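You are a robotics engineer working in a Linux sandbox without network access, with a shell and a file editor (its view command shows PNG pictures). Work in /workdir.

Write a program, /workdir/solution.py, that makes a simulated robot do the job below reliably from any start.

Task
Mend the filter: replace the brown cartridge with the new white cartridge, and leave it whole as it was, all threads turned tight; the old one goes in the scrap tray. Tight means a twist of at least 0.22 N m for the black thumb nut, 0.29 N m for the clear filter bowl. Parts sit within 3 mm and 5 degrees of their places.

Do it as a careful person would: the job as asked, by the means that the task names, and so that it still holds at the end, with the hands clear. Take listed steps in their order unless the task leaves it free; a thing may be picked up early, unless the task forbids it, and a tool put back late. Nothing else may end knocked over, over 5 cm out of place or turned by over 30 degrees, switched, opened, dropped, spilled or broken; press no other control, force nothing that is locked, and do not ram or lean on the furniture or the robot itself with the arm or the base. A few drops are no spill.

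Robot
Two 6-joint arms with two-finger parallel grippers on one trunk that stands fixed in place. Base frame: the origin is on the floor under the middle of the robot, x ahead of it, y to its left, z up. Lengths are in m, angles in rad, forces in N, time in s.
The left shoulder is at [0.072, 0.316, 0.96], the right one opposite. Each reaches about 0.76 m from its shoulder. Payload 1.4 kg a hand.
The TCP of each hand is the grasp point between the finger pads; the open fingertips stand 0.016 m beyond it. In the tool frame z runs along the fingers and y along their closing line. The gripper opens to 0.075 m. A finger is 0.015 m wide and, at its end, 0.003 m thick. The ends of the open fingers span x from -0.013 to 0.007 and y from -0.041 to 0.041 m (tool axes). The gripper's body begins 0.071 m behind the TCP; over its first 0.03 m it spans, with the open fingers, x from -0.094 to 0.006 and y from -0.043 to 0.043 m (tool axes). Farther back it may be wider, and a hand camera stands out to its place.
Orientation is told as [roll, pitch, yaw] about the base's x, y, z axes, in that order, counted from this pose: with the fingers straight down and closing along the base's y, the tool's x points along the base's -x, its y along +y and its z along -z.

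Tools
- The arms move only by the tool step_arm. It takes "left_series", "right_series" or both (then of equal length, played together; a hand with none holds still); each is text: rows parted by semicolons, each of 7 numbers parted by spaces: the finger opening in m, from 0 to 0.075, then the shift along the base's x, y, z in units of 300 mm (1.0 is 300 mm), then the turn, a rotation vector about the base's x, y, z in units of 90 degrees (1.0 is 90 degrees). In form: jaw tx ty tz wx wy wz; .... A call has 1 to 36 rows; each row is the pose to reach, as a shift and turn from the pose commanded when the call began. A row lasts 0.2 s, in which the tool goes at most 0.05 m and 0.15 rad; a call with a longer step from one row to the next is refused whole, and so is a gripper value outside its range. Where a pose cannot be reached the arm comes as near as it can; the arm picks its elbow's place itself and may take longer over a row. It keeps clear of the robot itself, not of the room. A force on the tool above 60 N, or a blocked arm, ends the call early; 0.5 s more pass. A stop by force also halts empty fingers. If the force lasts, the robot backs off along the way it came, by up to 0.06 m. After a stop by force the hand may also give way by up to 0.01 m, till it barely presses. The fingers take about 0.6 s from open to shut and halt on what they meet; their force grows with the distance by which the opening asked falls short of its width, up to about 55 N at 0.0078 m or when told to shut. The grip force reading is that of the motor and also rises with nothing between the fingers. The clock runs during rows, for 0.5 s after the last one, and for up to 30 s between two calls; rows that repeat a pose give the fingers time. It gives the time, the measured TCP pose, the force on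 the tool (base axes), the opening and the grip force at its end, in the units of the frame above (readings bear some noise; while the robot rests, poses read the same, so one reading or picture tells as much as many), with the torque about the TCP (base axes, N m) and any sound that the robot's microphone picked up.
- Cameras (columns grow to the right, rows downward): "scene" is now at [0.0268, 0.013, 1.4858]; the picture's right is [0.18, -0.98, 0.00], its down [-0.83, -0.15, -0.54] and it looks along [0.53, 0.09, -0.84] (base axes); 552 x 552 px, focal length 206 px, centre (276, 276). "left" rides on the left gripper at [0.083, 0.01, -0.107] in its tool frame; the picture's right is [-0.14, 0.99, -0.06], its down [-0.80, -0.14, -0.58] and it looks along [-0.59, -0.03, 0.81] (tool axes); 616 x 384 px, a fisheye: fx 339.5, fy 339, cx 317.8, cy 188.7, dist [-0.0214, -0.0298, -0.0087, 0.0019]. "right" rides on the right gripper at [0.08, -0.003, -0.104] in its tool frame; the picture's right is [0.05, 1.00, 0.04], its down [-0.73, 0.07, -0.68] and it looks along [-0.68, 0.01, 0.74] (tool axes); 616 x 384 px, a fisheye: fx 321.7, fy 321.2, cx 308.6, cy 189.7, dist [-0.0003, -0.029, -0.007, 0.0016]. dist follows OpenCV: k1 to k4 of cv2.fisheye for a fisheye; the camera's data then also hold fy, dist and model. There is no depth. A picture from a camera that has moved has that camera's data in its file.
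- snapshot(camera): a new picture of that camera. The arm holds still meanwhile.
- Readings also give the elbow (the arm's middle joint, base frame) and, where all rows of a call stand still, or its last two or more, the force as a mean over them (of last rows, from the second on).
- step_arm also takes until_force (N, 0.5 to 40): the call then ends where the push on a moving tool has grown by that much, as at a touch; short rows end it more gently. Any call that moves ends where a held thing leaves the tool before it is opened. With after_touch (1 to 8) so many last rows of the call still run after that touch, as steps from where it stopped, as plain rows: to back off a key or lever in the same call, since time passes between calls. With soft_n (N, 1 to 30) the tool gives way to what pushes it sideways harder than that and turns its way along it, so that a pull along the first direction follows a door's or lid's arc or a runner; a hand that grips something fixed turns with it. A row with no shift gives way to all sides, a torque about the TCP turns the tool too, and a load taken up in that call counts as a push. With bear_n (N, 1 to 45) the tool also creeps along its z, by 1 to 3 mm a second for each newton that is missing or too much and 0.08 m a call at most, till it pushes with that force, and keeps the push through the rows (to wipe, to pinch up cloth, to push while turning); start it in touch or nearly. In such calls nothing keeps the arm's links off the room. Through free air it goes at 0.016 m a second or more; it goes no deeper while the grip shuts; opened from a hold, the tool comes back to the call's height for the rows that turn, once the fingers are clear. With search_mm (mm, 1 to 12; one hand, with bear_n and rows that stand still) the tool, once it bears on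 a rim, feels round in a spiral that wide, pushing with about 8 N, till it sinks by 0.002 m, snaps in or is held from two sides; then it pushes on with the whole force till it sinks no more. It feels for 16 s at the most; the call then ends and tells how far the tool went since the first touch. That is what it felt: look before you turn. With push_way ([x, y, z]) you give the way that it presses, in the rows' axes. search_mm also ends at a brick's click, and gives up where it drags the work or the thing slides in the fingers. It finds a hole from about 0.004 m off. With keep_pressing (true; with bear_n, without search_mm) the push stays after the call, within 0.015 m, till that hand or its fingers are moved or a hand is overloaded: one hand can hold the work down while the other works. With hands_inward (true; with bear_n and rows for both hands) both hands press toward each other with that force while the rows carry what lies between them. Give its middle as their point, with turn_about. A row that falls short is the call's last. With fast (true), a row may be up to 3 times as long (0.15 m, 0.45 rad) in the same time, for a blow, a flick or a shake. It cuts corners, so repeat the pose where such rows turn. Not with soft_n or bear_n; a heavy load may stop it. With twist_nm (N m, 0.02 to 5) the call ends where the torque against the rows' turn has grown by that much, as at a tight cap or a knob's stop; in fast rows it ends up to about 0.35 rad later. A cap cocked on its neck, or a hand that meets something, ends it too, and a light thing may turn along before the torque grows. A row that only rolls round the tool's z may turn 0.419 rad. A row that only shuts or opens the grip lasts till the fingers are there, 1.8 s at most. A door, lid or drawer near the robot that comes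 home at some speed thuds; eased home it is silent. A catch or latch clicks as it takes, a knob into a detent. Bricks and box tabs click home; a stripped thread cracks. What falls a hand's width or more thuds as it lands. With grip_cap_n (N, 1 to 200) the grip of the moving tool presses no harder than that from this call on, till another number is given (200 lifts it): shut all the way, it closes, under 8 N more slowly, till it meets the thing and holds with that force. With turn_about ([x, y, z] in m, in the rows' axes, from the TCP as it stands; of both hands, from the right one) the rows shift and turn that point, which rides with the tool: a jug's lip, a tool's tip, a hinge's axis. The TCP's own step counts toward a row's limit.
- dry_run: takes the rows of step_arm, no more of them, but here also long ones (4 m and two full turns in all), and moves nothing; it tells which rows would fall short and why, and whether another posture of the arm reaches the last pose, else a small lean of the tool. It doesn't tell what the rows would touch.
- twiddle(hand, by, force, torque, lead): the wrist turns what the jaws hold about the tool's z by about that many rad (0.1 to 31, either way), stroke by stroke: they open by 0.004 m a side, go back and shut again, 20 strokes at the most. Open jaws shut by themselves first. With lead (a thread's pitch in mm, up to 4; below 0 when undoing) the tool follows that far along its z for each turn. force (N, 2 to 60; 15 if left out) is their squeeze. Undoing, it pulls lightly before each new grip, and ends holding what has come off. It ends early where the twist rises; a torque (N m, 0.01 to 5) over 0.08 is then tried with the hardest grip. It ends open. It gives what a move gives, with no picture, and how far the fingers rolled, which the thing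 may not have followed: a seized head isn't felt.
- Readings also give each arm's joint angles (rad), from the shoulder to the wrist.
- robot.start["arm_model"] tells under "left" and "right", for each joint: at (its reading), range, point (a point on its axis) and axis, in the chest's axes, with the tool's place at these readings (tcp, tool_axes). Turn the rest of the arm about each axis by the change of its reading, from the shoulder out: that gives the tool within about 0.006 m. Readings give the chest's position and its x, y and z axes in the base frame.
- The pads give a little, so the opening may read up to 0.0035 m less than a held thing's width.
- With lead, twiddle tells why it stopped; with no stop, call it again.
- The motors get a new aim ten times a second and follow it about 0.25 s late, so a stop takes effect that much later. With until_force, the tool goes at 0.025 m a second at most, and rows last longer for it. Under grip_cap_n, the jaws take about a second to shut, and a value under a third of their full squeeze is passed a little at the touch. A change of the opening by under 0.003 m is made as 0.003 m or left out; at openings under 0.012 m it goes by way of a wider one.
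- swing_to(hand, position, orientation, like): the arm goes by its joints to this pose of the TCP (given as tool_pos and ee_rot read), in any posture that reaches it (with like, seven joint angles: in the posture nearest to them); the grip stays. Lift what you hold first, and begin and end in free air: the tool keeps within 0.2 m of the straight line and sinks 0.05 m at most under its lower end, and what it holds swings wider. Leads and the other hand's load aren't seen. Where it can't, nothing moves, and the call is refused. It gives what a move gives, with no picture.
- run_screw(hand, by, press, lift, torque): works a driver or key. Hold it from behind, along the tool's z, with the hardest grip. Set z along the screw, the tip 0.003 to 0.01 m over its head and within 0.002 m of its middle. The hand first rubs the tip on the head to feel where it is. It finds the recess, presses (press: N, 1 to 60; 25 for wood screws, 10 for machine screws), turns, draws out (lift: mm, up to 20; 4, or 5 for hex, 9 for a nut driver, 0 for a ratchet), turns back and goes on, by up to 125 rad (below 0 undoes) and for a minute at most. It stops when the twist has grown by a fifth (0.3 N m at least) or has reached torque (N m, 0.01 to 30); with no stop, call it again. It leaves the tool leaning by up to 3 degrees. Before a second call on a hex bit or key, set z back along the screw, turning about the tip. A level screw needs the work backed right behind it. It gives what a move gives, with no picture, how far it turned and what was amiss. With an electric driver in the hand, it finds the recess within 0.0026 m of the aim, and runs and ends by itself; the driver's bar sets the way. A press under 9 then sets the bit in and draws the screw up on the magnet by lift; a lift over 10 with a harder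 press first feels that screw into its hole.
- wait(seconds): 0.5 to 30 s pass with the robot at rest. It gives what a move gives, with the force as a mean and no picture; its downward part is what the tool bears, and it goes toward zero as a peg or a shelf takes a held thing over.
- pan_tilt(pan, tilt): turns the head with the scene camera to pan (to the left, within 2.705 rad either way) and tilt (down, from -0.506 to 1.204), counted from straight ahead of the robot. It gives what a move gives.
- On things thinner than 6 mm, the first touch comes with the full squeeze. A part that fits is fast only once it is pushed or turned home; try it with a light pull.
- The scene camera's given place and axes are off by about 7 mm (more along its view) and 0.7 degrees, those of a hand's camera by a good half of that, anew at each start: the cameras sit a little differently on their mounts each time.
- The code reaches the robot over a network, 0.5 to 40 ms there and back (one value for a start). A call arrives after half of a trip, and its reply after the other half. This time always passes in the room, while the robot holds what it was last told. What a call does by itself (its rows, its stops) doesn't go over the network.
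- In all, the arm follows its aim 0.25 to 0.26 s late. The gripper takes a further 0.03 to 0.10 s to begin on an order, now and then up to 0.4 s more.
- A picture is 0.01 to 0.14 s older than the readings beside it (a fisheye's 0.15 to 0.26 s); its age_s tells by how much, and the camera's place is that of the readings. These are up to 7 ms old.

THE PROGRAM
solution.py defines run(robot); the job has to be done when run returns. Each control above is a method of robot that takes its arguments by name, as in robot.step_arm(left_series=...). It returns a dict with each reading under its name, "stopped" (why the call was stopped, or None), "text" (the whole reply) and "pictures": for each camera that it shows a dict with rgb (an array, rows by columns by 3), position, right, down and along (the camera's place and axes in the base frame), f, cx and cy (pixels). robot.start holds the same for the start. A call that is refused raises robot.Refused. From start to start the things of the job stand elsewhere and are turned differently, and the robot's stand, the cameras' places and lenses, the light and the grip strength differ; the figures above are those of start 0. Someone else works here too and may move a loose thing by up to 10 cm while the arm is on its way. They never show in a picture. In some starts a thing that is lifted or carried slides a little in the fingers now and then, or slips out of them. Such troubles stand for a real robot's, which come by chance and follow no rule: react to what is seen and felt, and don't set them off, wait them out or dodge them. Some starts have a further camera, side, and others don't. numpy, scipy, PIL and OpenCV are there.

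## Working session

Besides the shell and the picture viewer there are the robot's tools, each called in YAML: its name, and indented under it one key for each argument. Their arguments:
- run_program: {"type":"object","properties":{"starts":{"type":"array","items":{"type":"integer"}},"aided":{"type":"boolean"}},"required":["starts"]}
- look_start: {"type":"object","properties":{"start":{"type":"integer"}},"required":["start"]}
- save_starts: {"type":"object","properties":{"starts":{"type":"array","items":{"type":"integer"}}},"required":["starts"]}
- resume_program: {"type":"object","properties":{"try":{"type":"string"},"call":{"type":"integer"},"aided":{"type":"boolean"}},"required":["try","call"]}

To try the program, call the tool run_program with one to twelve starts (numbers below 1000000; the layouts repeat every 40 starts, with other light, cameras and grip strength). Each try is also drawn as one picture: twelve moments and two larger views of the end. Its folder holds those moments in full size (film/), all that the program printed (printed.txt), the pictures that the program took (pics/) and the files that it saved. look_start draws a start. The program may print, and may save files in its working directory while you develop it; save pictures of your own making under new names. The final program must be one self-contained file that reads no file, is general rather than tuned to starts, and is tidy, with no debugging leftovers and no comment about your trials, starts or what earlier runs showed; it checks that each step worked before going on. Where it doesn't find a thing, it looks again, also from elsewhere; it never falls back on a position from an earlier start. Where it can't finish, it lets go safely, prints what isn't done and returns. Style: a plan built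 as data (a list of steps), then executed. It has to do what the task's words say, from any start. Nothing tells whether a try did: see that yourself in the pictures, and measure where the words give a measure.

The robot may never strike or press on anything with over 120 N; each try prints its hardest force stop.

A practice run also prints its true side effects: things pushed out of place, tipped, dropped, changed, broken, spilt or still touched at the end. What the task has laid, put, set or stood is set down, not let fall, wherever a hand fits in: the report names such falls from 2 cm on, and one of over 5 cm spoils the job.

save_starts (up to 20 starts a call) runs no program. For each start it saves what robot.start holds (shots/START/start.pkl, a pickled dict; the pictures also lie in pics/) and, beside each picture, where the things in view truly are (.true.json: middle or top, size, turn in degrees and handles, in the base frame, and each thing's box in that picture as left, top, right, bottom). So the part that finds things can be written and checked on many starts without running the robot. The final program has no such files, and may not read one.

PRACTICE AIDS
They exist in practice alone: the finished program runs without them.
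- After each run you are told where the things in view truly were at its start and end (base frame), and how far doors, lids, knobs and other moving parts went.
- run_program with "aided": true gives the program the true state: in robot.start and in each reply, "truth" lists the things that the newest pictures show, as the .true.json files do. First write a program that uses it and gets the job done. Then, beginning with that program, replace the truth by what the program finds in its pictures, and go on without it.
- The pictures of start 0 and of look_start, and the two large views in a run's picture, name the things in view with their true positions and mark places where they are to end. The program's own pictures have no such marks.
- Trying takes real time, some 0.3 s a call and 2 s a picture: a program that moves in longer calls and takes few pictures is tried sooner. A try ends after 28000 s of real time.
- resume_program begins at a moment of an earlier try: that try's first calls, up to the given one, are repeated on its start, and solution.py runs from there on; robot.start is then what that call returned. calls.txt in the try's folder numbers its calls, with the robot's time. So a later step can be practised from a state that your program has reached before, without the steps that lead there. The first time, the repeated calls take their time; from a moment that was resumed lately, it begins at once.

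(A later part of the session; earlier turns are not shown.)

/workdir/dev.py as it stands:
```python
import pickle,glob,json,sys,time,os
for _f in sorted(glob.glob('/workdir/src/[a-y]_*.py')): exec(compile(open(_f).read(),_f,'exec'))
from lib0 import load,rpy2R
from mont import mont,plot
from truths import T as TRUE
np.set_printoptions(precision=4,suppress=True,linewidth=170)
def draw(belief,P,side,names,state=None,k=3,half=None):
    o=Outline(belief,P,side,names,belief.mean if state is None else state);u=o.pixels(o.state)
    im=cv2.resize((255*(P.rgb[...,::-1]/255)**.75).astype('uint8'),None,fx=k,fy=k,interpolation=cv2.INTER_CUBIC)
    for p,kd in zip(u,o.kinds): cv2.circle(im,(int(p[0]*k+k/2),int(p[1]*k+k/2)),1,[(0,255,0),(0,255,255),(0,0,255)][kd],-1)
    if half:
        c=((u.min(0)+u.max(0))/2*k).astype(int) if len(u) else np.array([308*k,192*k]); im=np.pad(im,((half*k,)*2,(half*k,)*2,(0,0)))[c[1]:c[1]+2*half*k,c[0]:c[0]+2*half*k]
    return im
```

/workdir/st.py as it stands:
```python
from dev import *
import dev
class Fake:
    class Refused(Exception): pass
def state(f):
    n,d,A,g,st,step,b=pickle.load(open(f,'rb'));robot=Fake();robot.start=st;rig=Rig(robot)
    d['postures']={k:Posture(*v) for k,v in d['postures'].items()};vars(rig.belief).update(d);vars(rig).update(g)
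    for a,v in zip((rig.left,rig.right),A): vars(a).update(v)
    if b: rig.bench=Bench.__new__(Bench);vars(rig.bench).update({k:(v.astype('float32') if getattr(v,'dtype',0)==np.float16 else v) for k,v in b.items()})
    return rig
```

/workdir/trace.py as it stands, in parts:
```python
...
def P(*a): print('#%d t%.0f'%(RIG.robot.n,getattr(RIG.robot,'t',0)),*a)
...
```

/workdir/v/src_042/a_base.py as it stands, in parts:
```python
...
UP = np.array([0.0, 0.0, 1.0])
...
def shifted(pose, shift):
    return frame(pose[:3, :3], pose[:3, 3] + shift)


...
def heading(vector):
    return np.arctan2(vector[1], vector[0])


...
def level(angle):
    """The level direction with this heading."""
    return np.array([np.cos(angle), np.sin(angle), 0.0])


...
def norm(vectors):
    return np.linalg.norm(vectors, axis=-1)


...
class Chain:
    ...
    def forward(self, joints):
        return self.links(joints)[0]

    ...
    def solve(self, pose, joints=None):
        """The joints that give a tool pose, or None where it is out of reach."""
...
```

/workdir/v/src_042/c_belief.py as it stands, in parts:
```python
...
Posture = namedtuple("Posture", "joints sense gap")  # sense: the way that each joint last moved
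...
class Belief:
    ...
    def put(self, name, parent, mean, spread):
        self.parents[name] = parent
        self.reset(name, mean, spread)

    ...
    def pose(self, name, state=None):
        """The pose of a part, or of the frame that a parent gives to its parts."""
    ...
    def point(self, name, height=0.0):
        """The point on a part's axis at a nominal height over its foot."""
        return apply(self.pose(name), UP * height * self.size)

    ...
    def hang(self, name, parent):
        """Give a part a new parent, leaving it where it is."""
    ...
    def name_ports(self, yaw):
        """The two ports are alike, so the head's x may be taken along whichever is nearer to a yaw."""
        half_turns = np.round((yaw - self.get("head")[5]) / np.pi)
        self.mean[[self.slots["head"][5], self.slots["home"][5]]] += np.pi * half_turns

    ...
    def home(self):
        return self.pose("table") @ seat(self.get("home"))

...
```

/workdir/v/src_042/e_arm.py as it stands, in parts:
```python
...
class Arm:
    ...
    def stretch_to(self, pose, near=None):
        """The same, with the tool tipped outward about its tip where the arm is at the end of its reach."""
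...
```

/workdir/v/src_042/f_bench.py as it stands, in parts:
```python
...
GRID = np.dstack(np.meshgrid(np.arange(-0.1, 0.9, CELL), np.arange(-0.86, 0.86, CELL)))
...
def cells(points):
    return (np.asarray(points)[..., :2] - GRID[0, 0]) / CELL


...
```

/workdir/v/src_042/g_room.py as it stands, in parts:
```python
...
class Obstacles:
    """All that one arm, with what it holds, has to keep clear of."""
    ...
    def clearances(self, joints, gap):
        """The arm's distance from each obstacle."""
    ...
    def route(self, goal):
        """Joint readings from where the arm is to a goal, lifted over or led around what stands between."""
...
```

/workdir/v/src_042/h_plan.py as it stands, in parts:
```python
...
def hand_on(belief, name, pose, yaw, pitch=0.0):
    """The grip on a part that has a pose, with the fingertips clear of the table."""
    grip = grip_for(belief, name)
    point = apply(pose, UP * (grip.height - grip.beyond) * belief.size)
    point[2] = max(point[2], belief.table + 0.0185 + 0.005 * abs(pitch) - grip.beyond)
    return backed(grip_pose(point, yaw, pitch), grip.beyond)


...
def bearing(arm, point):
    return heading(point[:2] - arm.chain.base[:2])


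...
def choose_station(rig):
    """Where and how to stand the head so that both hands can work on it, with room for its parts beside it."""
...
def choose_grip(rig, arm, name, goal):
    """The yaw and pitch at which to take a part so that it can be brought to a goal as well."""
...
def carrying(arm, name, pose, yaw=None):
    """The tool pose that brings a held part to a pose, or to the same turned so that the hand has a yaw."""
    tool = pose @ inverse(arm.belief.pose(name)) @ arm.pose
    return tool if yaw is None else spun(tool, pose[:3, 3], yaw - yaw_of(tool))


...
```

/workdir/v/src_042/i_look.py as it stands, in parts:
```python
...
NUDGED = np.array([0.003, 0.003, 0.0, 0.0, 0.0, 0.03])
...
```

View /workdir/runs/042_start111/film.png

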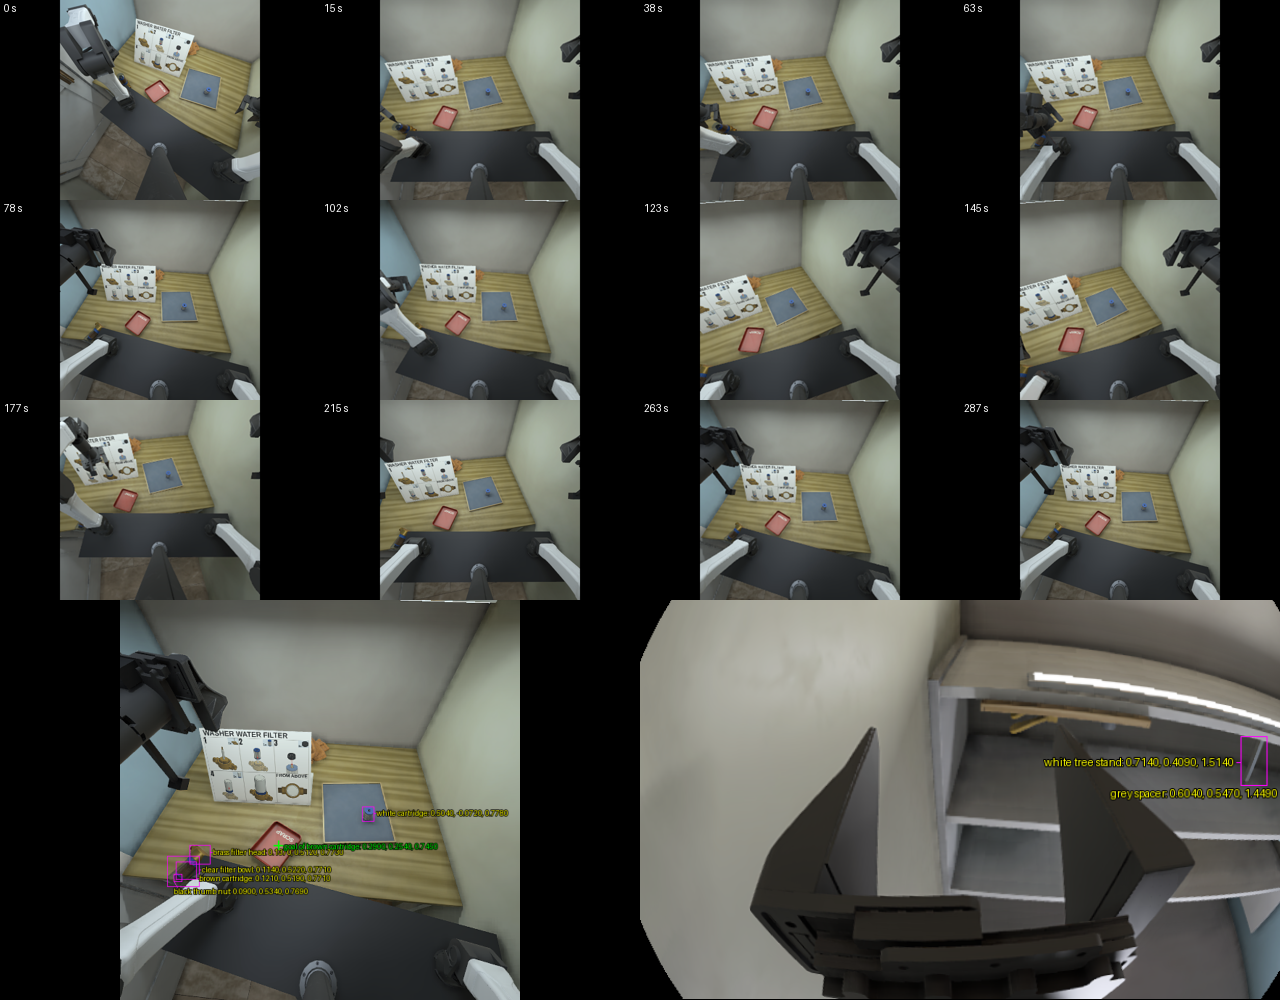

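```bash
cd /workdir && cat > t18.py <<'EOF'
from st import *
F={}
for f in sorted(glob.glob('runs/03[3-9]*/s2.pkl')+glob.glob('runs/04*/s2.pkl')): F[int(f.split('start')[1].split('/')[0])%40]=f
def place(arm,j,gap):
    arm.joints=j;arm.gap=gap;arm.jaw=0;arm.belief.postures[arm.side]=Posture(j,arm.sense,gap)
for k in (map(int,sys.argv[1:]) if sys.argv[1:] else sorted(F)):
    rig=state(F[k]);b=rig.belief;arm=rig.left
    st=choose_station(rig);b.name_ports(heading(st[:3,0]));home=b.pose('head');out=[]
    for start,goal in ((home,st),(st,home)):
        b.put('head','table',[*start[:2,3],0,0,0,heading(start[:3,0])],NUDGED)
        yaw,pitch=choose_grip(rig,arm,'head',goal);h=hand_on(b,'head',start,yaw,pitch)
        place(arm,arm.stretch_to(h),.053);b.hang('head','left');place(arm,arm.stretch_to(shifted(h,UP*.018)),.053)
        ob=Obstacles(rig,arm);t=time.time();path=ob.route(arm.stretch_to(carrying(arm,'head',shifted(goal,UP*.018))));t=time.time()-t
        z=[];c=[];tl=[]
        for j in path:
            c.append(ob.clearances(j,.053));place(arm,j,.053);z.append(b.point('head')[2]-b.table);tl.append(np.arccos(min(1,b.pose('head')[2,2])))
        out.append('n%2d z %3.0f..%3.0f tilt %.2f c %s %.1fs'%(len(path),1e3*min(z),1e3*max(z),max(tl),np.round(1e3*np.minimum(np.min(c,0)[1:6],.099)).astype(int),t))
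    print('%2d'%k,'d %.2f'%norm(home[:2,3]-st[:2,3]),' | '.join(out))
EOF
OMP_NUM_THREADS=1 python t18.py
```

```text
 1 d 0.42 n37 z  17.. 69 tilt 0.00 c [23 99 99 99 99] 0.1s | n37 z  18.. 68 tilt 0.00 c [25 99 99 99 99] 0.1s
 3 d 0.04 n21 z  18.. 18 tilt 0.00 c [64 99 99 99 99] 0.0s | n21 z  18.. 18 tilt 0.00 c [65 99 99 99 99] 0.0s
 4 d 0.11 n19 z  18.. 22 tilt 0.03 c [48 99 94 99 99] 0.0s | n19 z  18.. 23 tilt 0.03 c [54 99 89 99 99] 0.0s
 5 d 0.03 n14 z  18.. 18 tilt 0.02 c [67 99 99 99 99] 0.0s | n14 z  18.. 18 tilt 0.02 c [70 99 99 99 99] 0.0s
 6 d 0.05 n19 z  18.. 19 tilt 0.01 c [26 99 99 99 99] 0.0s | n20 z  18.. 19 tilt 0.00 c [31 99 99 99 99] 0.0s
 8 d 0.10 n13 z  18.. 19 tilt 0.00 c [28 99 99 99 99] 0.0s | n13 z  19.. 19 tilt 0.00 c [37 99 99 99 99] 0.0s
 9 d 0.07 n11 z  18.. 18 tilt 0.00 c [61 99 40 99 99] 0.0s | n11 z  18.. 19 tilt 0.00 c [65 99 29 99 99] 0.0s
10 d 0.02 n 9 z  18.. 19 tilt 0.00 c [53 99 99 99 99] 0.0s | n 9 z  19.. 19 tilt 0.00 c [52 99 99 99 99] 0.0s
11 d 0.09 n12 z  18.. 21 tilt 0.00 c [60 99 32 99 86] 0.0s | n12 z  18.. 21 tilt 0.00 c [67 99 41 99 84] 0.0s
12 d 0.08 n16 z  18.. 19 tilt 0.01 c [32 99 99 99 99] 0.0s | n16 z  18.. 19 tilt 0.00 c [35 99 99 99 99] 0.0s
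13 d 0.09 n 6 z  18.. 19 tilt 0.00 c [59 99 87 99 32] 0.0s | n 6 z  18.. 19 tilt 0.00 c [46 99 82 99 42] 0.0s
14 d 0.08 n18 z  18.. 21 tilt 0.03 c [27 99 99 99 99] 0.0s | n18 z  18.. 21 tilt 0.03 c [30 99 99 99 99] 0.0s
15 d 0.13 n13 z  18.. 18 tilt 0.00 c [23 99 99 99 99] 0.0s | n 8 z  18.. 18 tilt 0.00 c [23 99 99 99 99] 0.0s
16 d 0.15 n10 z  18.. 25 tilt 0.00 c [24 99 68 99 38] 0.0s | n10 z  18.. 25 tilt 0.00 c [14 99 61 99 47] 0.0s
17 d 0.06 n19 z  18.. 19 tilt 0.00 c [47 99 49 99 99] 0.0s | n19 z  18.. 19 tilt 0.00 c [50 99 45 99 99] 0.0s
18 d 0.06 n21 z  18.. 19 tilt 0.00 c [73 99 99 99 99] 0.0s | n22 z  18.. 19 tilt 0.00 c [76 99 99 99 99] 0.0s
19 d 0.01 n 9 z  18.. 19 tilt 0.01 c [45 99 99 99 99] 0.0s | n 9 z  18.. 18 tilt 0.00 c [48 99 99 99 99] 0.0s
20 d 0.09 n14 z  18.. 18 tilt 0.01 c [53 99 50 99 99] 0.0s | n14 z  18.. 18 tilt 0.00 c [57 99 54 99 99] 0.0s
21 d 0.23 n12 z  18.. 38 tilt 0.00 c [ 4 19 75 99 94] 0.0s | n11 z  18.. 39 tilt 0.00 c [11 27 75 99 93] 0.0s
22 d 0.19 n16 z  18.. 31 tilt 0.01 c [18 99 56 99 55] 0.0s | n16 z  18.. 31 tilt 0.02 c [14 99 51 99 63] 0.0s
23 d 0.04 n 9 z  18.. 18 tilt 0.00 c [99 99 99 99 92] 0.0s | n 9 z  18.. 18 tilt 0.00 c [99 99 99 99 94] 0.0s
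24 d 0.08 n14 z  18.. 18 tilt 0.00 c [58 99 89 99 99] 0.0s | n14 z  18.. 19 tilt 0.00 c [60 99 74 99 99] 0.0s
25 d 0.08 n 9 z  18.. 18 tilt 0.00 c [83 99 52 99 72] 0.0s | n 9 z  18.. 18 tilt 0.00 c [75 99 52 99 66] 0.0s
26 d 0.14 n18 z  17.. 26 tilt 0.05 c [28 99 65 99 99] 0.0s | n18 z  19.. 26 tilt 0.05 c [26 99 65 99 99] 0.0s
27 d 0.36 n35 z  18.. 68 tilt 0.00 c [36 39 97 99 35] 0.1s | n35 z  17.. 68 tilt 0.00 c [36 41 97 99 52] 0.1s
28 d 0.11 n11 z  18.. 18 tilt 0.00 c [36 99 99 99 99] 0.0s | n11 z  18.. 18 tilt 0.01 c [49 99 97 99 99] 0.0s
29 d 0.14 n 8 z  18.. 22 tilt 0.01 c [80 99 50 99 94] 0.0s | n 9 z  18.. 22 tilt 0.01 c [76 99 33 99 96] 0.0s
30 d 0.07 n17 z  18.. 19 tilt 0.01 c [53 99 66 99 95] 0.0s | n18 z  18.. 19 tilt 0.00 c [54 99 65 99 99] 0.0s
31 d 0.52 n38 z  18.. 70 tilt 0.01 c [42 24 37 99 13] 0.2s | n38 z  18.. 70 tilt 0.01 c [42 24 37 99 14] 0.2s
32 d 0.17 n20 z  18.. 19 tilt 0.00 c [30 99 99 99 99] 0.0s | n20 z  19.. 19 tilt 0.01 c [36 99 99 99 99] 0.0s
33 d 0.01 n20 z  18.. 18 tilt 0.00 c [12 99 35 99 99] 0.0s | n21 z  18.. 18 tilt 0.00 c [11 99 35 99 99] 0.0s
34 d 0.01 n11 z  18.. 18 tilt 0.00 c [17 99 71 99 99] 0.0s | n12 z  18.. 18 tilt 0.00 c [17 99 65 99 99] 0.0s
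35 d 0.05 n18 z  18.. 18 tilt 0.00 c [53 99 99 99 99] 0.0s | n18 z  18.. 19 tilt 0.00 c [53 99 99 99 99] 0.0s
36 d 0.04 n22 z  18.. 19 tilt 0.04 c [69 99 99 99 92] 0.0s | n22 z  18.. 19 tilt 0.04 c [70 99 99 99 91] 0.0s
37 d 0.07 n23 z  18.. 19 tilt 0.04 c [84 99 99 99 99] 0.0s | n23 z  18.. 19 tilt 0.04 c [86 99 99 99 99] 0.0s
```

```bash
cd /workdir && cat > t19.py <<'EOF'
from st import *
F={}
for f in sorted(glob.glob('runs/03[0-9]*/s2.pkl')+glob.glob('runs/04*/s2.pkl')): F[int(f.split('start')[1].split('/')[0])%40]=f
def place(arm,j,gap):
    arm.joints=j;arm.gap=gap;arm.jaw=0;arm.belief.postures[arm.side]=Posture(j,arm.sense,gap)
ims=[]
for k in (1,21,27,31,38):
    try: rig=state(F[k])
    except Exception as e: print(k,e);continue
    b=rig.belief;arm=rig.left;arm.shunned=[];rig.right.shunned=[]
    st=choose_station(rig);b.name_ports(heading(st[:3,0]));start=b.pose('head');goal=st
    yaw,pitch=choose_grip(rig,arm,'head',goal);h=hand_on(b,'head',start,yaw,pitch)
    place(arm,arm.stretch_to(h),.053);b.hang('head','left');place(arm,arm.stretch_to(shifted(h,UP*.018)),.053)
    ob=Obstacles(rig,arm);first,last=arm.joints,arm.stretch_to(carrying(arm,'head',shifted(goal,UP*.018)))
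    B=rig.bench;im=np.full(GRID.shape[:2]+(3,),200,'uint8');im[B.from_edges<0]=120;im[B.from_tray<0]=(0,0,255);im[B.from_mat<0]=(255,100,0);im[B.from_leaflet<0]=255;im[B.from_walls<0]=40
    for bulge in (-.2,-.16,-.12,-.08,-.04,0,.04,.08,.12,.16,.2):
        c=[];H=[arm.chain.forward(e)[2,3] for e in (first,last)];P=[]
        for s in np.linspace(0,1,21):
            j=first+s*(last-first);p=arm.chain.forward(j);p[:3,3]+=level(bearing(arm,p[:3,3]))*bulge*np.sin(np.pi*s);p[2,3]=H[0]+s*(H[1]-H[0]);j=arm.chain.solve(p,j)
            if j is None: break
            c.append(ob.clearances(j,.053));P.append(p[:2,3])
        else:
            print(k,bulge,np.round(1e3*np.minimum(np.min(c,0),.099)).astype(int));cv2.polylines(im,[cells(np.array(P)).astype('int32')],False,(0,0,0))
    ims.append(im.transpose(1,0,2)[::-1,::-1][40:220,50:300])
cv2.imwrite('/tmp/m.png',np.hstack(ims))
EOF
OMP_NUM_THREADS=1 python t19.py
```

```text
1 -0.2 [15 -8 99 99 99 34 99 99 34]
1 -0.16 [15 -8 99 99 99 34 99 99 67]
1 -0.12 [15 -8 99 99 99 53 99 99 98]
1 -0.08 [15 -9 99 99 99 93 99 99 99]
1 -0.04 [15 -8 99 99 99 99 99 99 99]
1 0 [15 -8 99 99 99 99 99 99 99]
1 0.04 [15 -9 99 75 99 99 99 99 99]
21 -0.2 [15  4 19 79 99 -8 99 99 -3]
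21 -0.16 [15  4 19 79 99 31 99 99 36]
21 -0.12 [15 -5 19 79 99 32 99 99 70]
21 -0.08 [16 -9 19 79 99 55 99 99 99]
21 -0.04 [16 -9 19 79 99 91 99 99 99]
21 0 [16 -9 12 70 99 94 99 99 99]
21 0.04 [16 -9 11 33 99 94 99 99 99]
21 0.08 [16 -9  7 -9 99 94 99 99 99]
27 -0.2 [ 16  -4  40  99  99 -40  99  99 -22]
27 -0.16 [16 -8 40 99 99 -1 99 99  5]
27 -0.12 [16 -8 40 99 99 35 99 99 39]
27 -0.08 [16 -8 40 99 99 35 99 99 70]
27 -0.04 [16 -8 40 99 99 35 99 99 98]
27 0 [16 -8 40 86 99 35 99 99 99]
27 0.04 [16 -8 35 49 99 35 99 99 99]
27 0.08 [16 -8 23  7 99 35 99 99 99]
27 0.12 [ 16  -8  12 -32  99  35  99  99  99]
31 -0.2 [ 14 -11  19  99  99 -65  99  99 -43]
31 -0.16 [ 15 -10  15  99  99 -28  99  99 -25]
31 -0.12 [ 15 -10  11  99  99  -1  99  99   6]
31 -0.08 [ 15 -10   6  99  99   7  99  99  38]
31 -0.04 [ 15 -10   6  61  99  13  99  99  65]
31 0 [16 -9  7 23 99 13 99 99 86]
31 0.04 [ 16  -9   7 -19  99  13  99  99  99]
31 0.08 [ 16   6   7 -46  99  13  99  99  99]
31 0.12 [ 16  36   7 -73  99  13  99  84  99]
31 0.16 [  16   55    7 -111   99   13   99   62   99]
38 38
```

View /tmp/m.png

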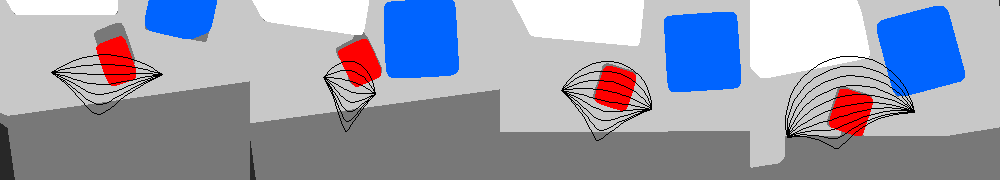

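```bash
cd /workdir && wc -l src/*.py && cat src/k_screw.py
```

```text
   211 src/a_base.py
   155 src/b_model.py
   184 src/c_belief.py
   146 src/d_sight.py
   204 src/e_arm.py
   188 src/f_bench.py
   158 src/g_room.py
   275 src/h_plan.py
   234 src/i_look.py
   240 src/j_carry.py
   184 src/k_screw.py
   231 src/l_steps.py
    47 src/m_run.py
     7 src/z_run.py
  2464 total
# --------------------------------------------------------------------------
# Turning threads: the left hand turns, the right one holds the head
# --------------------------------------------------------------------------

DRAGGING, SEATED = 0.1, 0.2  # twists in N m that a running thread gives seldom, and never
LAST_TURNS = 0.0025  # a part that is seen so near its seat may well be on it
NEARLY_HOME = 0.004  # a part that stops higher over its seat has not run down its thread


def arc(point, first, last, rise=0.0, step=0.3):
    """Poses of the hand that turn it about the upright line through a point."""
    shares = np.linspace(0, 1, int(abs(last - first) / step) + 2)[1:]
    return [grip_pose(point + UP * rise * share, first + (last - first) * share) for share in shares]


def free_sweep(rig):
    """The least and greatest yaw at which the left hand keeps off the right one, the more so after troubles."""
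    arm, holder = rig.left, bulk(rig.right)
    point = rig.belief.point("head", SEATS["bowl"] + GRIPS["bowl"].height)
    yaws = np.linspace(*sweep(rig, rig.belief.pose("head")), 25)
    gaps = [gap_between(arm_spheres(arm, arm.stretch_to(grip_pose(point, yaw)), OPEN), holder) for yaw in yaws]
    return yaws[gaps >= np.minimum(0.014 + 0.003 * len(arm.shunned), np.median(gaps))][[0, -1]]


def twist(rig):
    """The clockwise torque of the left hand, by its wrist's give and by the motors, whichever is less."""
    arm = rig.left
    clockwise = -arm.chain.links(arm.joints)[2][5, 2]
    torques = np.array([clockwise * STIFFNESS[5] * (arm.aim - arm.joints)[5], rig.reply["left_torque"][2]])
    friction = np.array([STIFFNESS[5] * arm.trail[5], 0.08])
    return min(torques - np.clip(torques, -friction, friction), key=abs)


def height_over_head(belief, name):
    return (belief.point(name) - belief.point("head"))[2] / belief.size


def thread_height(belief, name):
    """How far a part is over its seat."""
    return height_over_head(belief, name) - SEATS[name]


def note_turn(belief, name, angle):
    travel_along = THREADS[name].pitch * angle / (2 * np.pi)
    height = np.clip(thread_height(belief, name) + travel_along, -0.001, THREADS[name].length + 0.002)
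    belief.mean[belief.slots[name][2]] = SEATS[name] + height
    belief.loosen(name, [0, 0, travel_along, 0, 0, 0])
    belief.loosen("head", NUDGED / 3)


def may_have_caught(belief, name):
    return over_head(belief, name, belief.point(name)) and thread_height(belief, name) < THREADS[name].length + 0.012


def note_caught(belief, name):
    height = SEATS[name] + min(thread_height(belief, name), THREADS[name].length)
    belief.put(name, "head", [0, 0, height, 0, 0, 0], RAISED / 2)


def stroke(rig, name, first, last, squeeze, rise, pull, step=0.3):
    """Open, swing to one yaw, close and turn to another; tell how far the hand has risen in the turn."""
    arm, point = rig.left, rig.belief.point(name, GRIPS[name].height)
    back = arm.path(arc(point, yaw_of(arm.pose), first))
    swing = [arm.aim] + arm.aims(back)
    for joints in back:
        arm.pass_through(joints)
    turning = arm.aims(arm.path(arc(point, first, last, rise, step)), PULL * pull)
    aims = swing + swing[-1:] * 4 + turning + turning[-1:] * 2
    jaws = [GRIPS[name].opening] * (len(swing) + 1) + [0.0] * (len(turning) + 5)
    rig.play(arm, aims, jaws, fast=True, grip_cap_n=squeeze)
    if not holds_port(rig):
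        raise Trouble("the head has slipped from the right hand")
    if not holds(arm, name):
        lose(rig, name)
        raise Trouble(f"the {TITLES[name]} is not between the fingers")
    note_turn(rig.belief, name, last - first)
    return arm.pose[2, 3] - point[2]


def comes_off(rig, name):
    """Try whether the gripped part follows the hand up, or is fast on the head."""
    belief, arm, start, holder = rig.belief, rig.left, rig.left.pose, rig.right.pose
    rig.set_jaw(arm, 0.0, GRIPS[name].force)
    for pull, least in ((0.008, 0.0025), (0.016, 0.009)):
        rig.glide(arm, shifted(start, UP * pull), 0.004, rest=3)
        if offset(start, arm.pose)[2] < least or offset(holder, rig.right.pose)[2] > 0.0015:
            rig.relax(arm)
            note_caught(belief, name)
            return False
    if arm.part != name:
        belief.put(name, "left", [-GRIP_LINE[0], 0, -GRIPS[name].height * belief.size, 0, 0, 0], GRIPPED + RAISED)
    return True


def unscrew(rig, name):
    """Turn a part back, pulling lightly, till it is free in the hand."""
    belief, arm, thread = rig.belief, rig.left, THREADS[name]
    first, last = free_sweep(rig)
    straddle(rig, arm, name, first)
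    stuck = True
    for count in range(int(4 * np.pi * thread.length / thread.pitch / (last - first))):
        if stuck and thread_height(belief, name) < NEARLY_HOME:
            rise = stroke(rig, name, first, last, HARDEST, 0.003, 3.0, 0.08)
        else:
            if stuck:  # a part that has dropped back on its thread locks till it is turned in
                stroke(rig, name, last, first, thread.squeeze, 0.0, -1.5)
            rise = stroke(rig, name, first, last, thread.squeeze, 0.003, 3.0)
        stuck = twist(rig) < -SEATED
        if rise > 0.0038 and comes_off(rig, name):
            return
        if count % 4 == 0 or stuck:
            belief.loosen("head", NUDGED)
            check(rig, arm, "head")
    raise Trouble(f"the {TITLES[name]} does not come off")


def start_thread(rig, name):
    """Set a part squarely on its thread and give it a first turn."""
    belief, arm, thread = rig.belief, rig.left, THREADS[name]
    last, first = free_sweep(rig)
    top = SEATS[name] + thread.length
    take_for_fitting(rig, arm, name, on_head(belief, top))
    clear = lift_needed(rig, name, belief.point("head")) / belief.size
    before = shifted(on_head(belief, clear), -0.05 * level(bearing(arm, belief.point("head"))))
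    travel(rig, arm, carrying(arm, name, before, first - 0.2))
    check_grip(rig, arm, name, "head")
    centre_over_head(rig, arm, name, clear - 0.002, first - 0.2, 0.002)
    centre_over_head(rig, arm, name, top + 0.008, first, 0.0009)
    rig.glide(arm, carrying(arm, name, on_head(belief, top - 0.001), first), 0.003, -3 * PULL, rest=2)
    start, axis = arm.pose, belief.point("head")
    turning = [spun(start, axis, angle) for angle in np.linspace(0, last - first, 15)[1:]]
    rig.follow(arm, arm.path(turning), -4 * PULL, rest=3)
    belief.loosen("head", NUDGED / 3)
    belief.loosen(name, GRIPPED)
    check_from_both_sides(rig, arm, name, "head")
    if height_over_head(belief, name) > top + 0.0012 and comes_off(rig, name):
        raise Trouble(f"the {TITLES[name]} has not caught its thread")
    note_caught(belief, name)


def run_down(rig, name):
    """Turn a part down to its seat, in a grip so light that it slips there."""
    arm, thread = rig.left, THREADS[name]
    last, first = free_sweep(rig)
    for count in range(int(3 * np.pi * thread.length / thread.pitch / (first - last))):
        stroke(rig, name, first, last, thread.squeeze, thread.pitch * (last - first) / (2 * np.pi), -1.5 * (count < 3))
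        if twist(rig) > (DRAGGING if thread_height(rig.belief, name) < LAST_TURNS else SEATED):
            break
        if count % 4 == 3:
            check(rig, arm, "head")
    rig.relax(arm)
    rig.set_jaw(arm, GRIPS[name].opening)


def looks_seated(rig, name):
    rig.belief.loosen("head", NUDGED)
    check_from_both_sides(rig, rig.left, "head", name)
    return thread_height(rig.belief, name) < NEARLY_HOME


def tighten(rig, name):
    """Turn a part on in the hardest grip, little by little, till its twist is well over what is asked."""
    belief, arm, thread = rig.belief, rig.left, THREADS[name]
    last, first = free_sweep(rig)
    reached = 0.0
    for _ in range(8):
        yaw = first - 0.03
        stroke(rig, name, first, yaw, HARDEST, 0.0, 0.0)
        point, firm = belief.point(name, GRIPS[name].height), 0
        while yaw > last and firm < 2:
            step = 0.01 if firm else np.clip((thread.torque - twist(rig)) / 7, 0.025, 0.08)
            rig.follow(arm, arm.path([grip_pose(point, yaw - step)]), rest=2)
            yaw, firm = yaw - step, firm + 1 if twist(rig) > thread.torque else 0
        before, reached = reached, twist(rig)
        rig.relax(arm)
        note_turn(belief, name, yaw - first)
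        belief.loosen("head", NUDGED)
        if firm == 2 or min(before, reached) > 0.7 * thread.torque:  # smooth pads may slip at less
            print(f"The {TITLES[name]} is tightened with {reached:.2f} N m.")
            return
        check(rig, arm, "head")
    raise Trouble(f"the {TITLES[name]} does not get tight")
```

```bash
cd /workdir && cat src/l_steps.py src/m_run.py src/z_run.py
```

```text
# --------------------------------------------------------------------------
# The steps of the job
# --------------------------------------------------------------------------

def survey(rig):
    belief = rig.belief
    for arm in (rig.left, rig.right):
        rig.play(arm, np.linspace(arm.joints, PARKED, 15)[1:])
    picture = take_overview(rig)
    rig.bench = Bench(picture, belief.table)
    caps = cap_places(picture, belief.table + 0.067, rig.bench.from_mat < 0.1)
    if not caps:
        raise Trouble("the white cartridge is not to be seen")
    belief.put("new", "table", [*caps[0], MAT_TOP, 0, 0, 0], ROUGHLY)
    belief.put("head", "table", [*rig.bench.filter_places[0], 0, 0, 0, 0], ROUGHLY)
    belief.put("old", "head", [0, 0, SEATS["old"], 0, 0, 0], NUDGED / 6)
    for name in THREADS:
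        belief.put(name, "head", [0, 0, SEATS[name] + 0.0005, 0, 0, 0], RAISED / 2)


def look_closer(rig):
    study(rig, rig.left)
    locate_tray(rig, rig.left)


def stands_at(belief, goal, shift, angle):
    way = offset(belief.pose("head"), goal)
    return belief.parents["head"] == "table" and norm(way[:2]) < shift and norm(way[3:]) < angle


def move_filter(rig, goal):
    if not stands_at(rig.belief, goal, 0.005, 0.05):
        shift_part(rig, rig.left, "head", goal)
    if not stands_at(rig.belief, goal, 0.012, 0.1):
        raise Trouble("the filter has come down beside its place")


def bring_filter(rig):
    arm = rig.left
    if rig.station is None or rig.bench.bare(rig.station[:3, 3]) < 0.03:
        rig.station = choose_station(rig)
        if arm.part:
            lay_down(rig, arm)
    recover(rig, arm, "head")
    if not arm.part:
        rig.belief.name_ports(heading(rig.station[:3, 0]))
    move_filter(rig, rig.station)
    study(rig, arm)


def return_filter(rig):
    recover(rig, rig.left, "head")
    move_filter(rig, rig.belief.home if rig.belief.has_home else rig.station)


def before_port(rig, distance):
    return backed(port_pose(rig, rig.belief.pose("head")), distance)


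def grip_port(rig):
    belief, arm = rig.belief, rig.right
    arm.jaw = PORT_OPENING
    rig.reach(arm, before_port(rig, 0.03), 0.003, 0.015)
    check(rig, arm, "head")
    rig.reach(arm, before_port(rig, 0.025), 0.0015)
    for outward in (0.0, 0.003, 0.006):  # a fingertip may catch the port's hexagon
        rig.glide(arm, shifted(before_port(rig, 0.0), outward * belief.pose("head")[:3, 0]), 0.006, rest=3)
        rig.set_jaw(arm, 0.0)
        rig.relax(arm)
        if not holds_port(rig):
            rig.set_jaw(arm, PORT_OPENING)
        belief.loosen("head", NUDGED)
        check(rig, arm, "head")
        if holds_port(rig):
            return
    rig.lost.add("head")
    raise Trouble("the port is not between the fingers")


def hold_head(rig):
    belief, arm = rig.belief, rig.right
    if holds_port(rig):
        way = offset(arm.pose, before_port(rig, 0.0))
        if norm(way[:3]) < 0.008 and norm(way[3:]) < 0.17:
            return
        let_go_of_head(rig)
    if belief.parents["nut"] == "head" and not stands_at(belief, rig.station, 0.03, 0.3):
        clear_hands(rig)
        bring_filter(rig)
    if not rig.left.part:
        park(rig, rig.left)
    if arm.pictures < 4 or "head" in rig.lost:
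        study(rig, arm)
    travel(rig, arm, before_port(rig, 0.08))
    check(rig, arm, "head")
    if norm(offset(arm.pose, before_port(rig, 0.08))[:3]) > 0.025:
        raise Trouble("the filter has moved")
    grip_port(rig)


def clear_hands(rig):
    let_go_of_head(rig)
    for arm in (rig.left, rig.right):
        if arm.part:
            lay_down(rig, arm)
        park(rig, arm)


def take_off(rig, name):
    belief, arm = rig.belief, rig.left
    recover(rig, arm, "head")
    recover(rig, arm, name)
    if belief.parents[name] == "head":
        hold_head(rig)
        unscrew(rig, name)
    spot = choose_parking(rig, arm, name)
    if arm.part or norm(belief.point(name) - spot) > 0.025:
        shift_part(rig, arm, name, frame(EYE, spot))


def in_tray(rig):
    return rig.belief.parents["old"] == "table" and look_up(rig.bench.from_tray, rig.belief.middle("old")) < -0.015


def scrap_cartridge(rig):
    belief, arm = rig.belief, rig.left
    recover(rig, arm, "head")
    if not arm.part:
        locate_tray(rig, arm)
        if "old" in rig.lost:
            find(rig, arm, "old")
    if not in_tray(rig):
        recover(rig, arm, "old")
        goal = frame(EYE, [*rig.bench.tray, belief.table + TRAY_FLOOR])
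        take(rig, arm, "old", goal)
        set_down(rig, arm, "old", goal, bring_over(rig, arm, "old", goal))
        locate_tray(rig, arm)
    if not in_tray(rig):
        raise Trouble("the brown cartridge is not in the scrap tray")


def feel_down_rod(rig, arm, height, yaw):
    """Let the white cartridge down to a height, trying a little to each side where it sticks."""
    belief = rig.belief
    for count in range(9):
        aside = 0.001 * np.sqrt(3 * count) * level(2.4 * count)
        if count:
            over = on_head(belief, height_over_head(belief, "new") + 0.006)
            rig.glide(arm, carrying(arm, "new", shifted(over, aside), yaw), 0.005)
        rig.glide(arm, carrying(arm, "new", shifted(on_head(belief, height), aside), yaw), 0.005, rest=2)
        if height_over_head(belief, "new") < height + 0.004:
            return
    raise Trouble("the white cartridge sticks on the rod")


def fitting_arm(rig):
    """An arm that reaches the white cartridge and the head; the other one passes the cartridge on if need be."""
    belief = rig.belief
    arm = min(rig.left, rig.right, key=lambda each: (not each.part, stretch(each, belief.point("new"))))
    park(rig, rig.other(arm))
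    recover(rig, arm, "new")
    if stretch(arm, belief.point("head")) > FAR:
        if arm.part or stretch(rig.other(arm), belief.point("new")) > FAR:
            shift_part(rig, arm, "new", frame(EYE, choose_parking(rig, arm, "new")))
        park(rig, arm)
        arm = rig.other(arm)
    return arm


def fit_cartridge(rig):
    belief, arm = rig.belief, fitting_arm(rig)
    recover(rig, arm, "head")
    if belief.parents["new"] != "head":
        goal = on_head(belief, SEATS["new"])
        take_for_fitting(rig, arm, "new", goal)
        yaw = bring_over(rig, arm, "new", goal, 0.005)
        face(rig, rig.other(arm), belief.point("head", 0.1), ROD_VIEW)
        check_grip(rig, arm, "new")
        check(rig, rig.other(arm), "head")
        centre_over_head(rig, arm, "new", ROD_TIP + 0.008, yaw, 0.0018)
        for height in (ROD_TIP - 0.009, ROD_TIP - 0.022, SEATS["new"] + 0.006):
            feel_down_rod(rig, arm, height, yaw)
        lower(rig, arm, "new", on_head(belief, SEATS["new"]), yaw)
        belief.put("new", "head", [0, 0, SEATS["new"], 0, 0, 0], NUDGED / 3)
        belief.loosen("head", NUDGED / 3)
        release(rig, arm, GRIPS["new"].opening)
    check_from_both_sides(rig, arm, "head", "new")


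def screw_on(rig, name):
    belief, arm = rig.belief, rig.left
    recover(rig, arm, "head")
    recover(rig, arm, name)
    hold_head(rig)
    if belief.parents[name] == "head":
        straddle(rig, arm, name, free_sweep(rig)[1])
    else:
        start_thread(rig, name)
    if thread_height(belief, name) > LAST_TURNS:
        run_down(rig, name)
    if not looks_seated(rig, name):
        unscrew(rig, name)
        raise Trouble(f"the {TITLES[name]} has not run down its thread")
    tighten(rig, name)
    release(rig, arm, GRIPS[name].opening)
    if not looks_seated(rig, name):
        raise Trouble(f"the {TITLES[name]} stands off its seat")


Step = namedtuple("Step", "title action arguments", defaults=((),))

HANDS_AWAY = Step("take the hands away", clear_hands)
PLAN = [
    Step("look over the table", survey),
    Step("take a closer look at the filter and the scrap tray", look_closer),
    Step("stand the filter where both hands reach it", bring_filter),
    Step("hold the filter's head", hold_head),
    Step("unscrew the bowl and set it aside", take_off, ("bowl",)),
    Step("unscrew the thumb nut and set it aside", take_off, ("nut",)),
    Step("let go of the head", clear_hands),
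    Step("put the brown cartridge in the scrap tray", scrap_cartridge),
    Step("put the white cartridge on the rod", fit_cartridge),
    Step("hold the head again", hold_head),
    Step("screw the thumb nut on tight", screw_on, ("nut",)),
    Step("screw the bowl on tight", screw_on, ("bowl",)),
    Step("let go of the mended filter", clear_hands),
    Step("stand the filter back in its place", return_filter),
    HANDS_AWAY,
]


# --------------------------------------------------------------------------
# Carrying out the plan
# --------------------------------------------------------------------------

TRIES = 6


def take_stock(rig):
    """After a trouble: see what the hands still hold, and get them clear of the work."""
    rig.call("wait", seconds=1.0)
    name = rig.left.part
    if name in THREADS and holds(rig.left, name) and may_have_caught(rig.belief, name):
        comes_off(rig, name)
    for arm in (rig.left, rig.right):
        name = arm.part
        if name and holds(arm, name):
            lift(rig, arm, name)
            rig.belief.loosen(name, 2 * SLID)
            rig.lost = rig.lost - {name} | set(missing(rig, arm, name))
        elif name:
            lose(rig, name)
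            release(rig, arm, GRIPS[name].opening)
        elif not is_parked(arm) and not (arm is rig.right and holds_port(rig)):
            release(rig, arm, max(arm.gap + 0.012, PORT_OPENING))


def attempt(rig, step):
    """Every step picks up from wherever a trouble has left it."""
    rig.left.shunned, rig.right.shunned = [], []
    for count in range(TRIES):
        try:
            if count:
                take_stock(rig)
            step.action(rig, *step.arguments)
            return True
        except (Trouble, ValueError, IndexError, cv2.error) as trouble:
            print(f"Trying to {step.title}: {trouble}")
            for arm in (rig.left, rig.right):
                arm.shunned.append(arm.joints)
    return False


def give_up(rig, undone):
    attempt(rig, HANDS_AWAY)
    print("Not done:", "; ".join(step.title for step in undone if step is not HANDS_AWAY) or HANDS_AWAY.title)


def run(robot):
    rig = Rig(robot)
    for index, step in enumerate(PLAN):
        if not attempt(rig, step):
            give_up(rig, PLAN[index:])
            return
    print("The filter is mended.")
```

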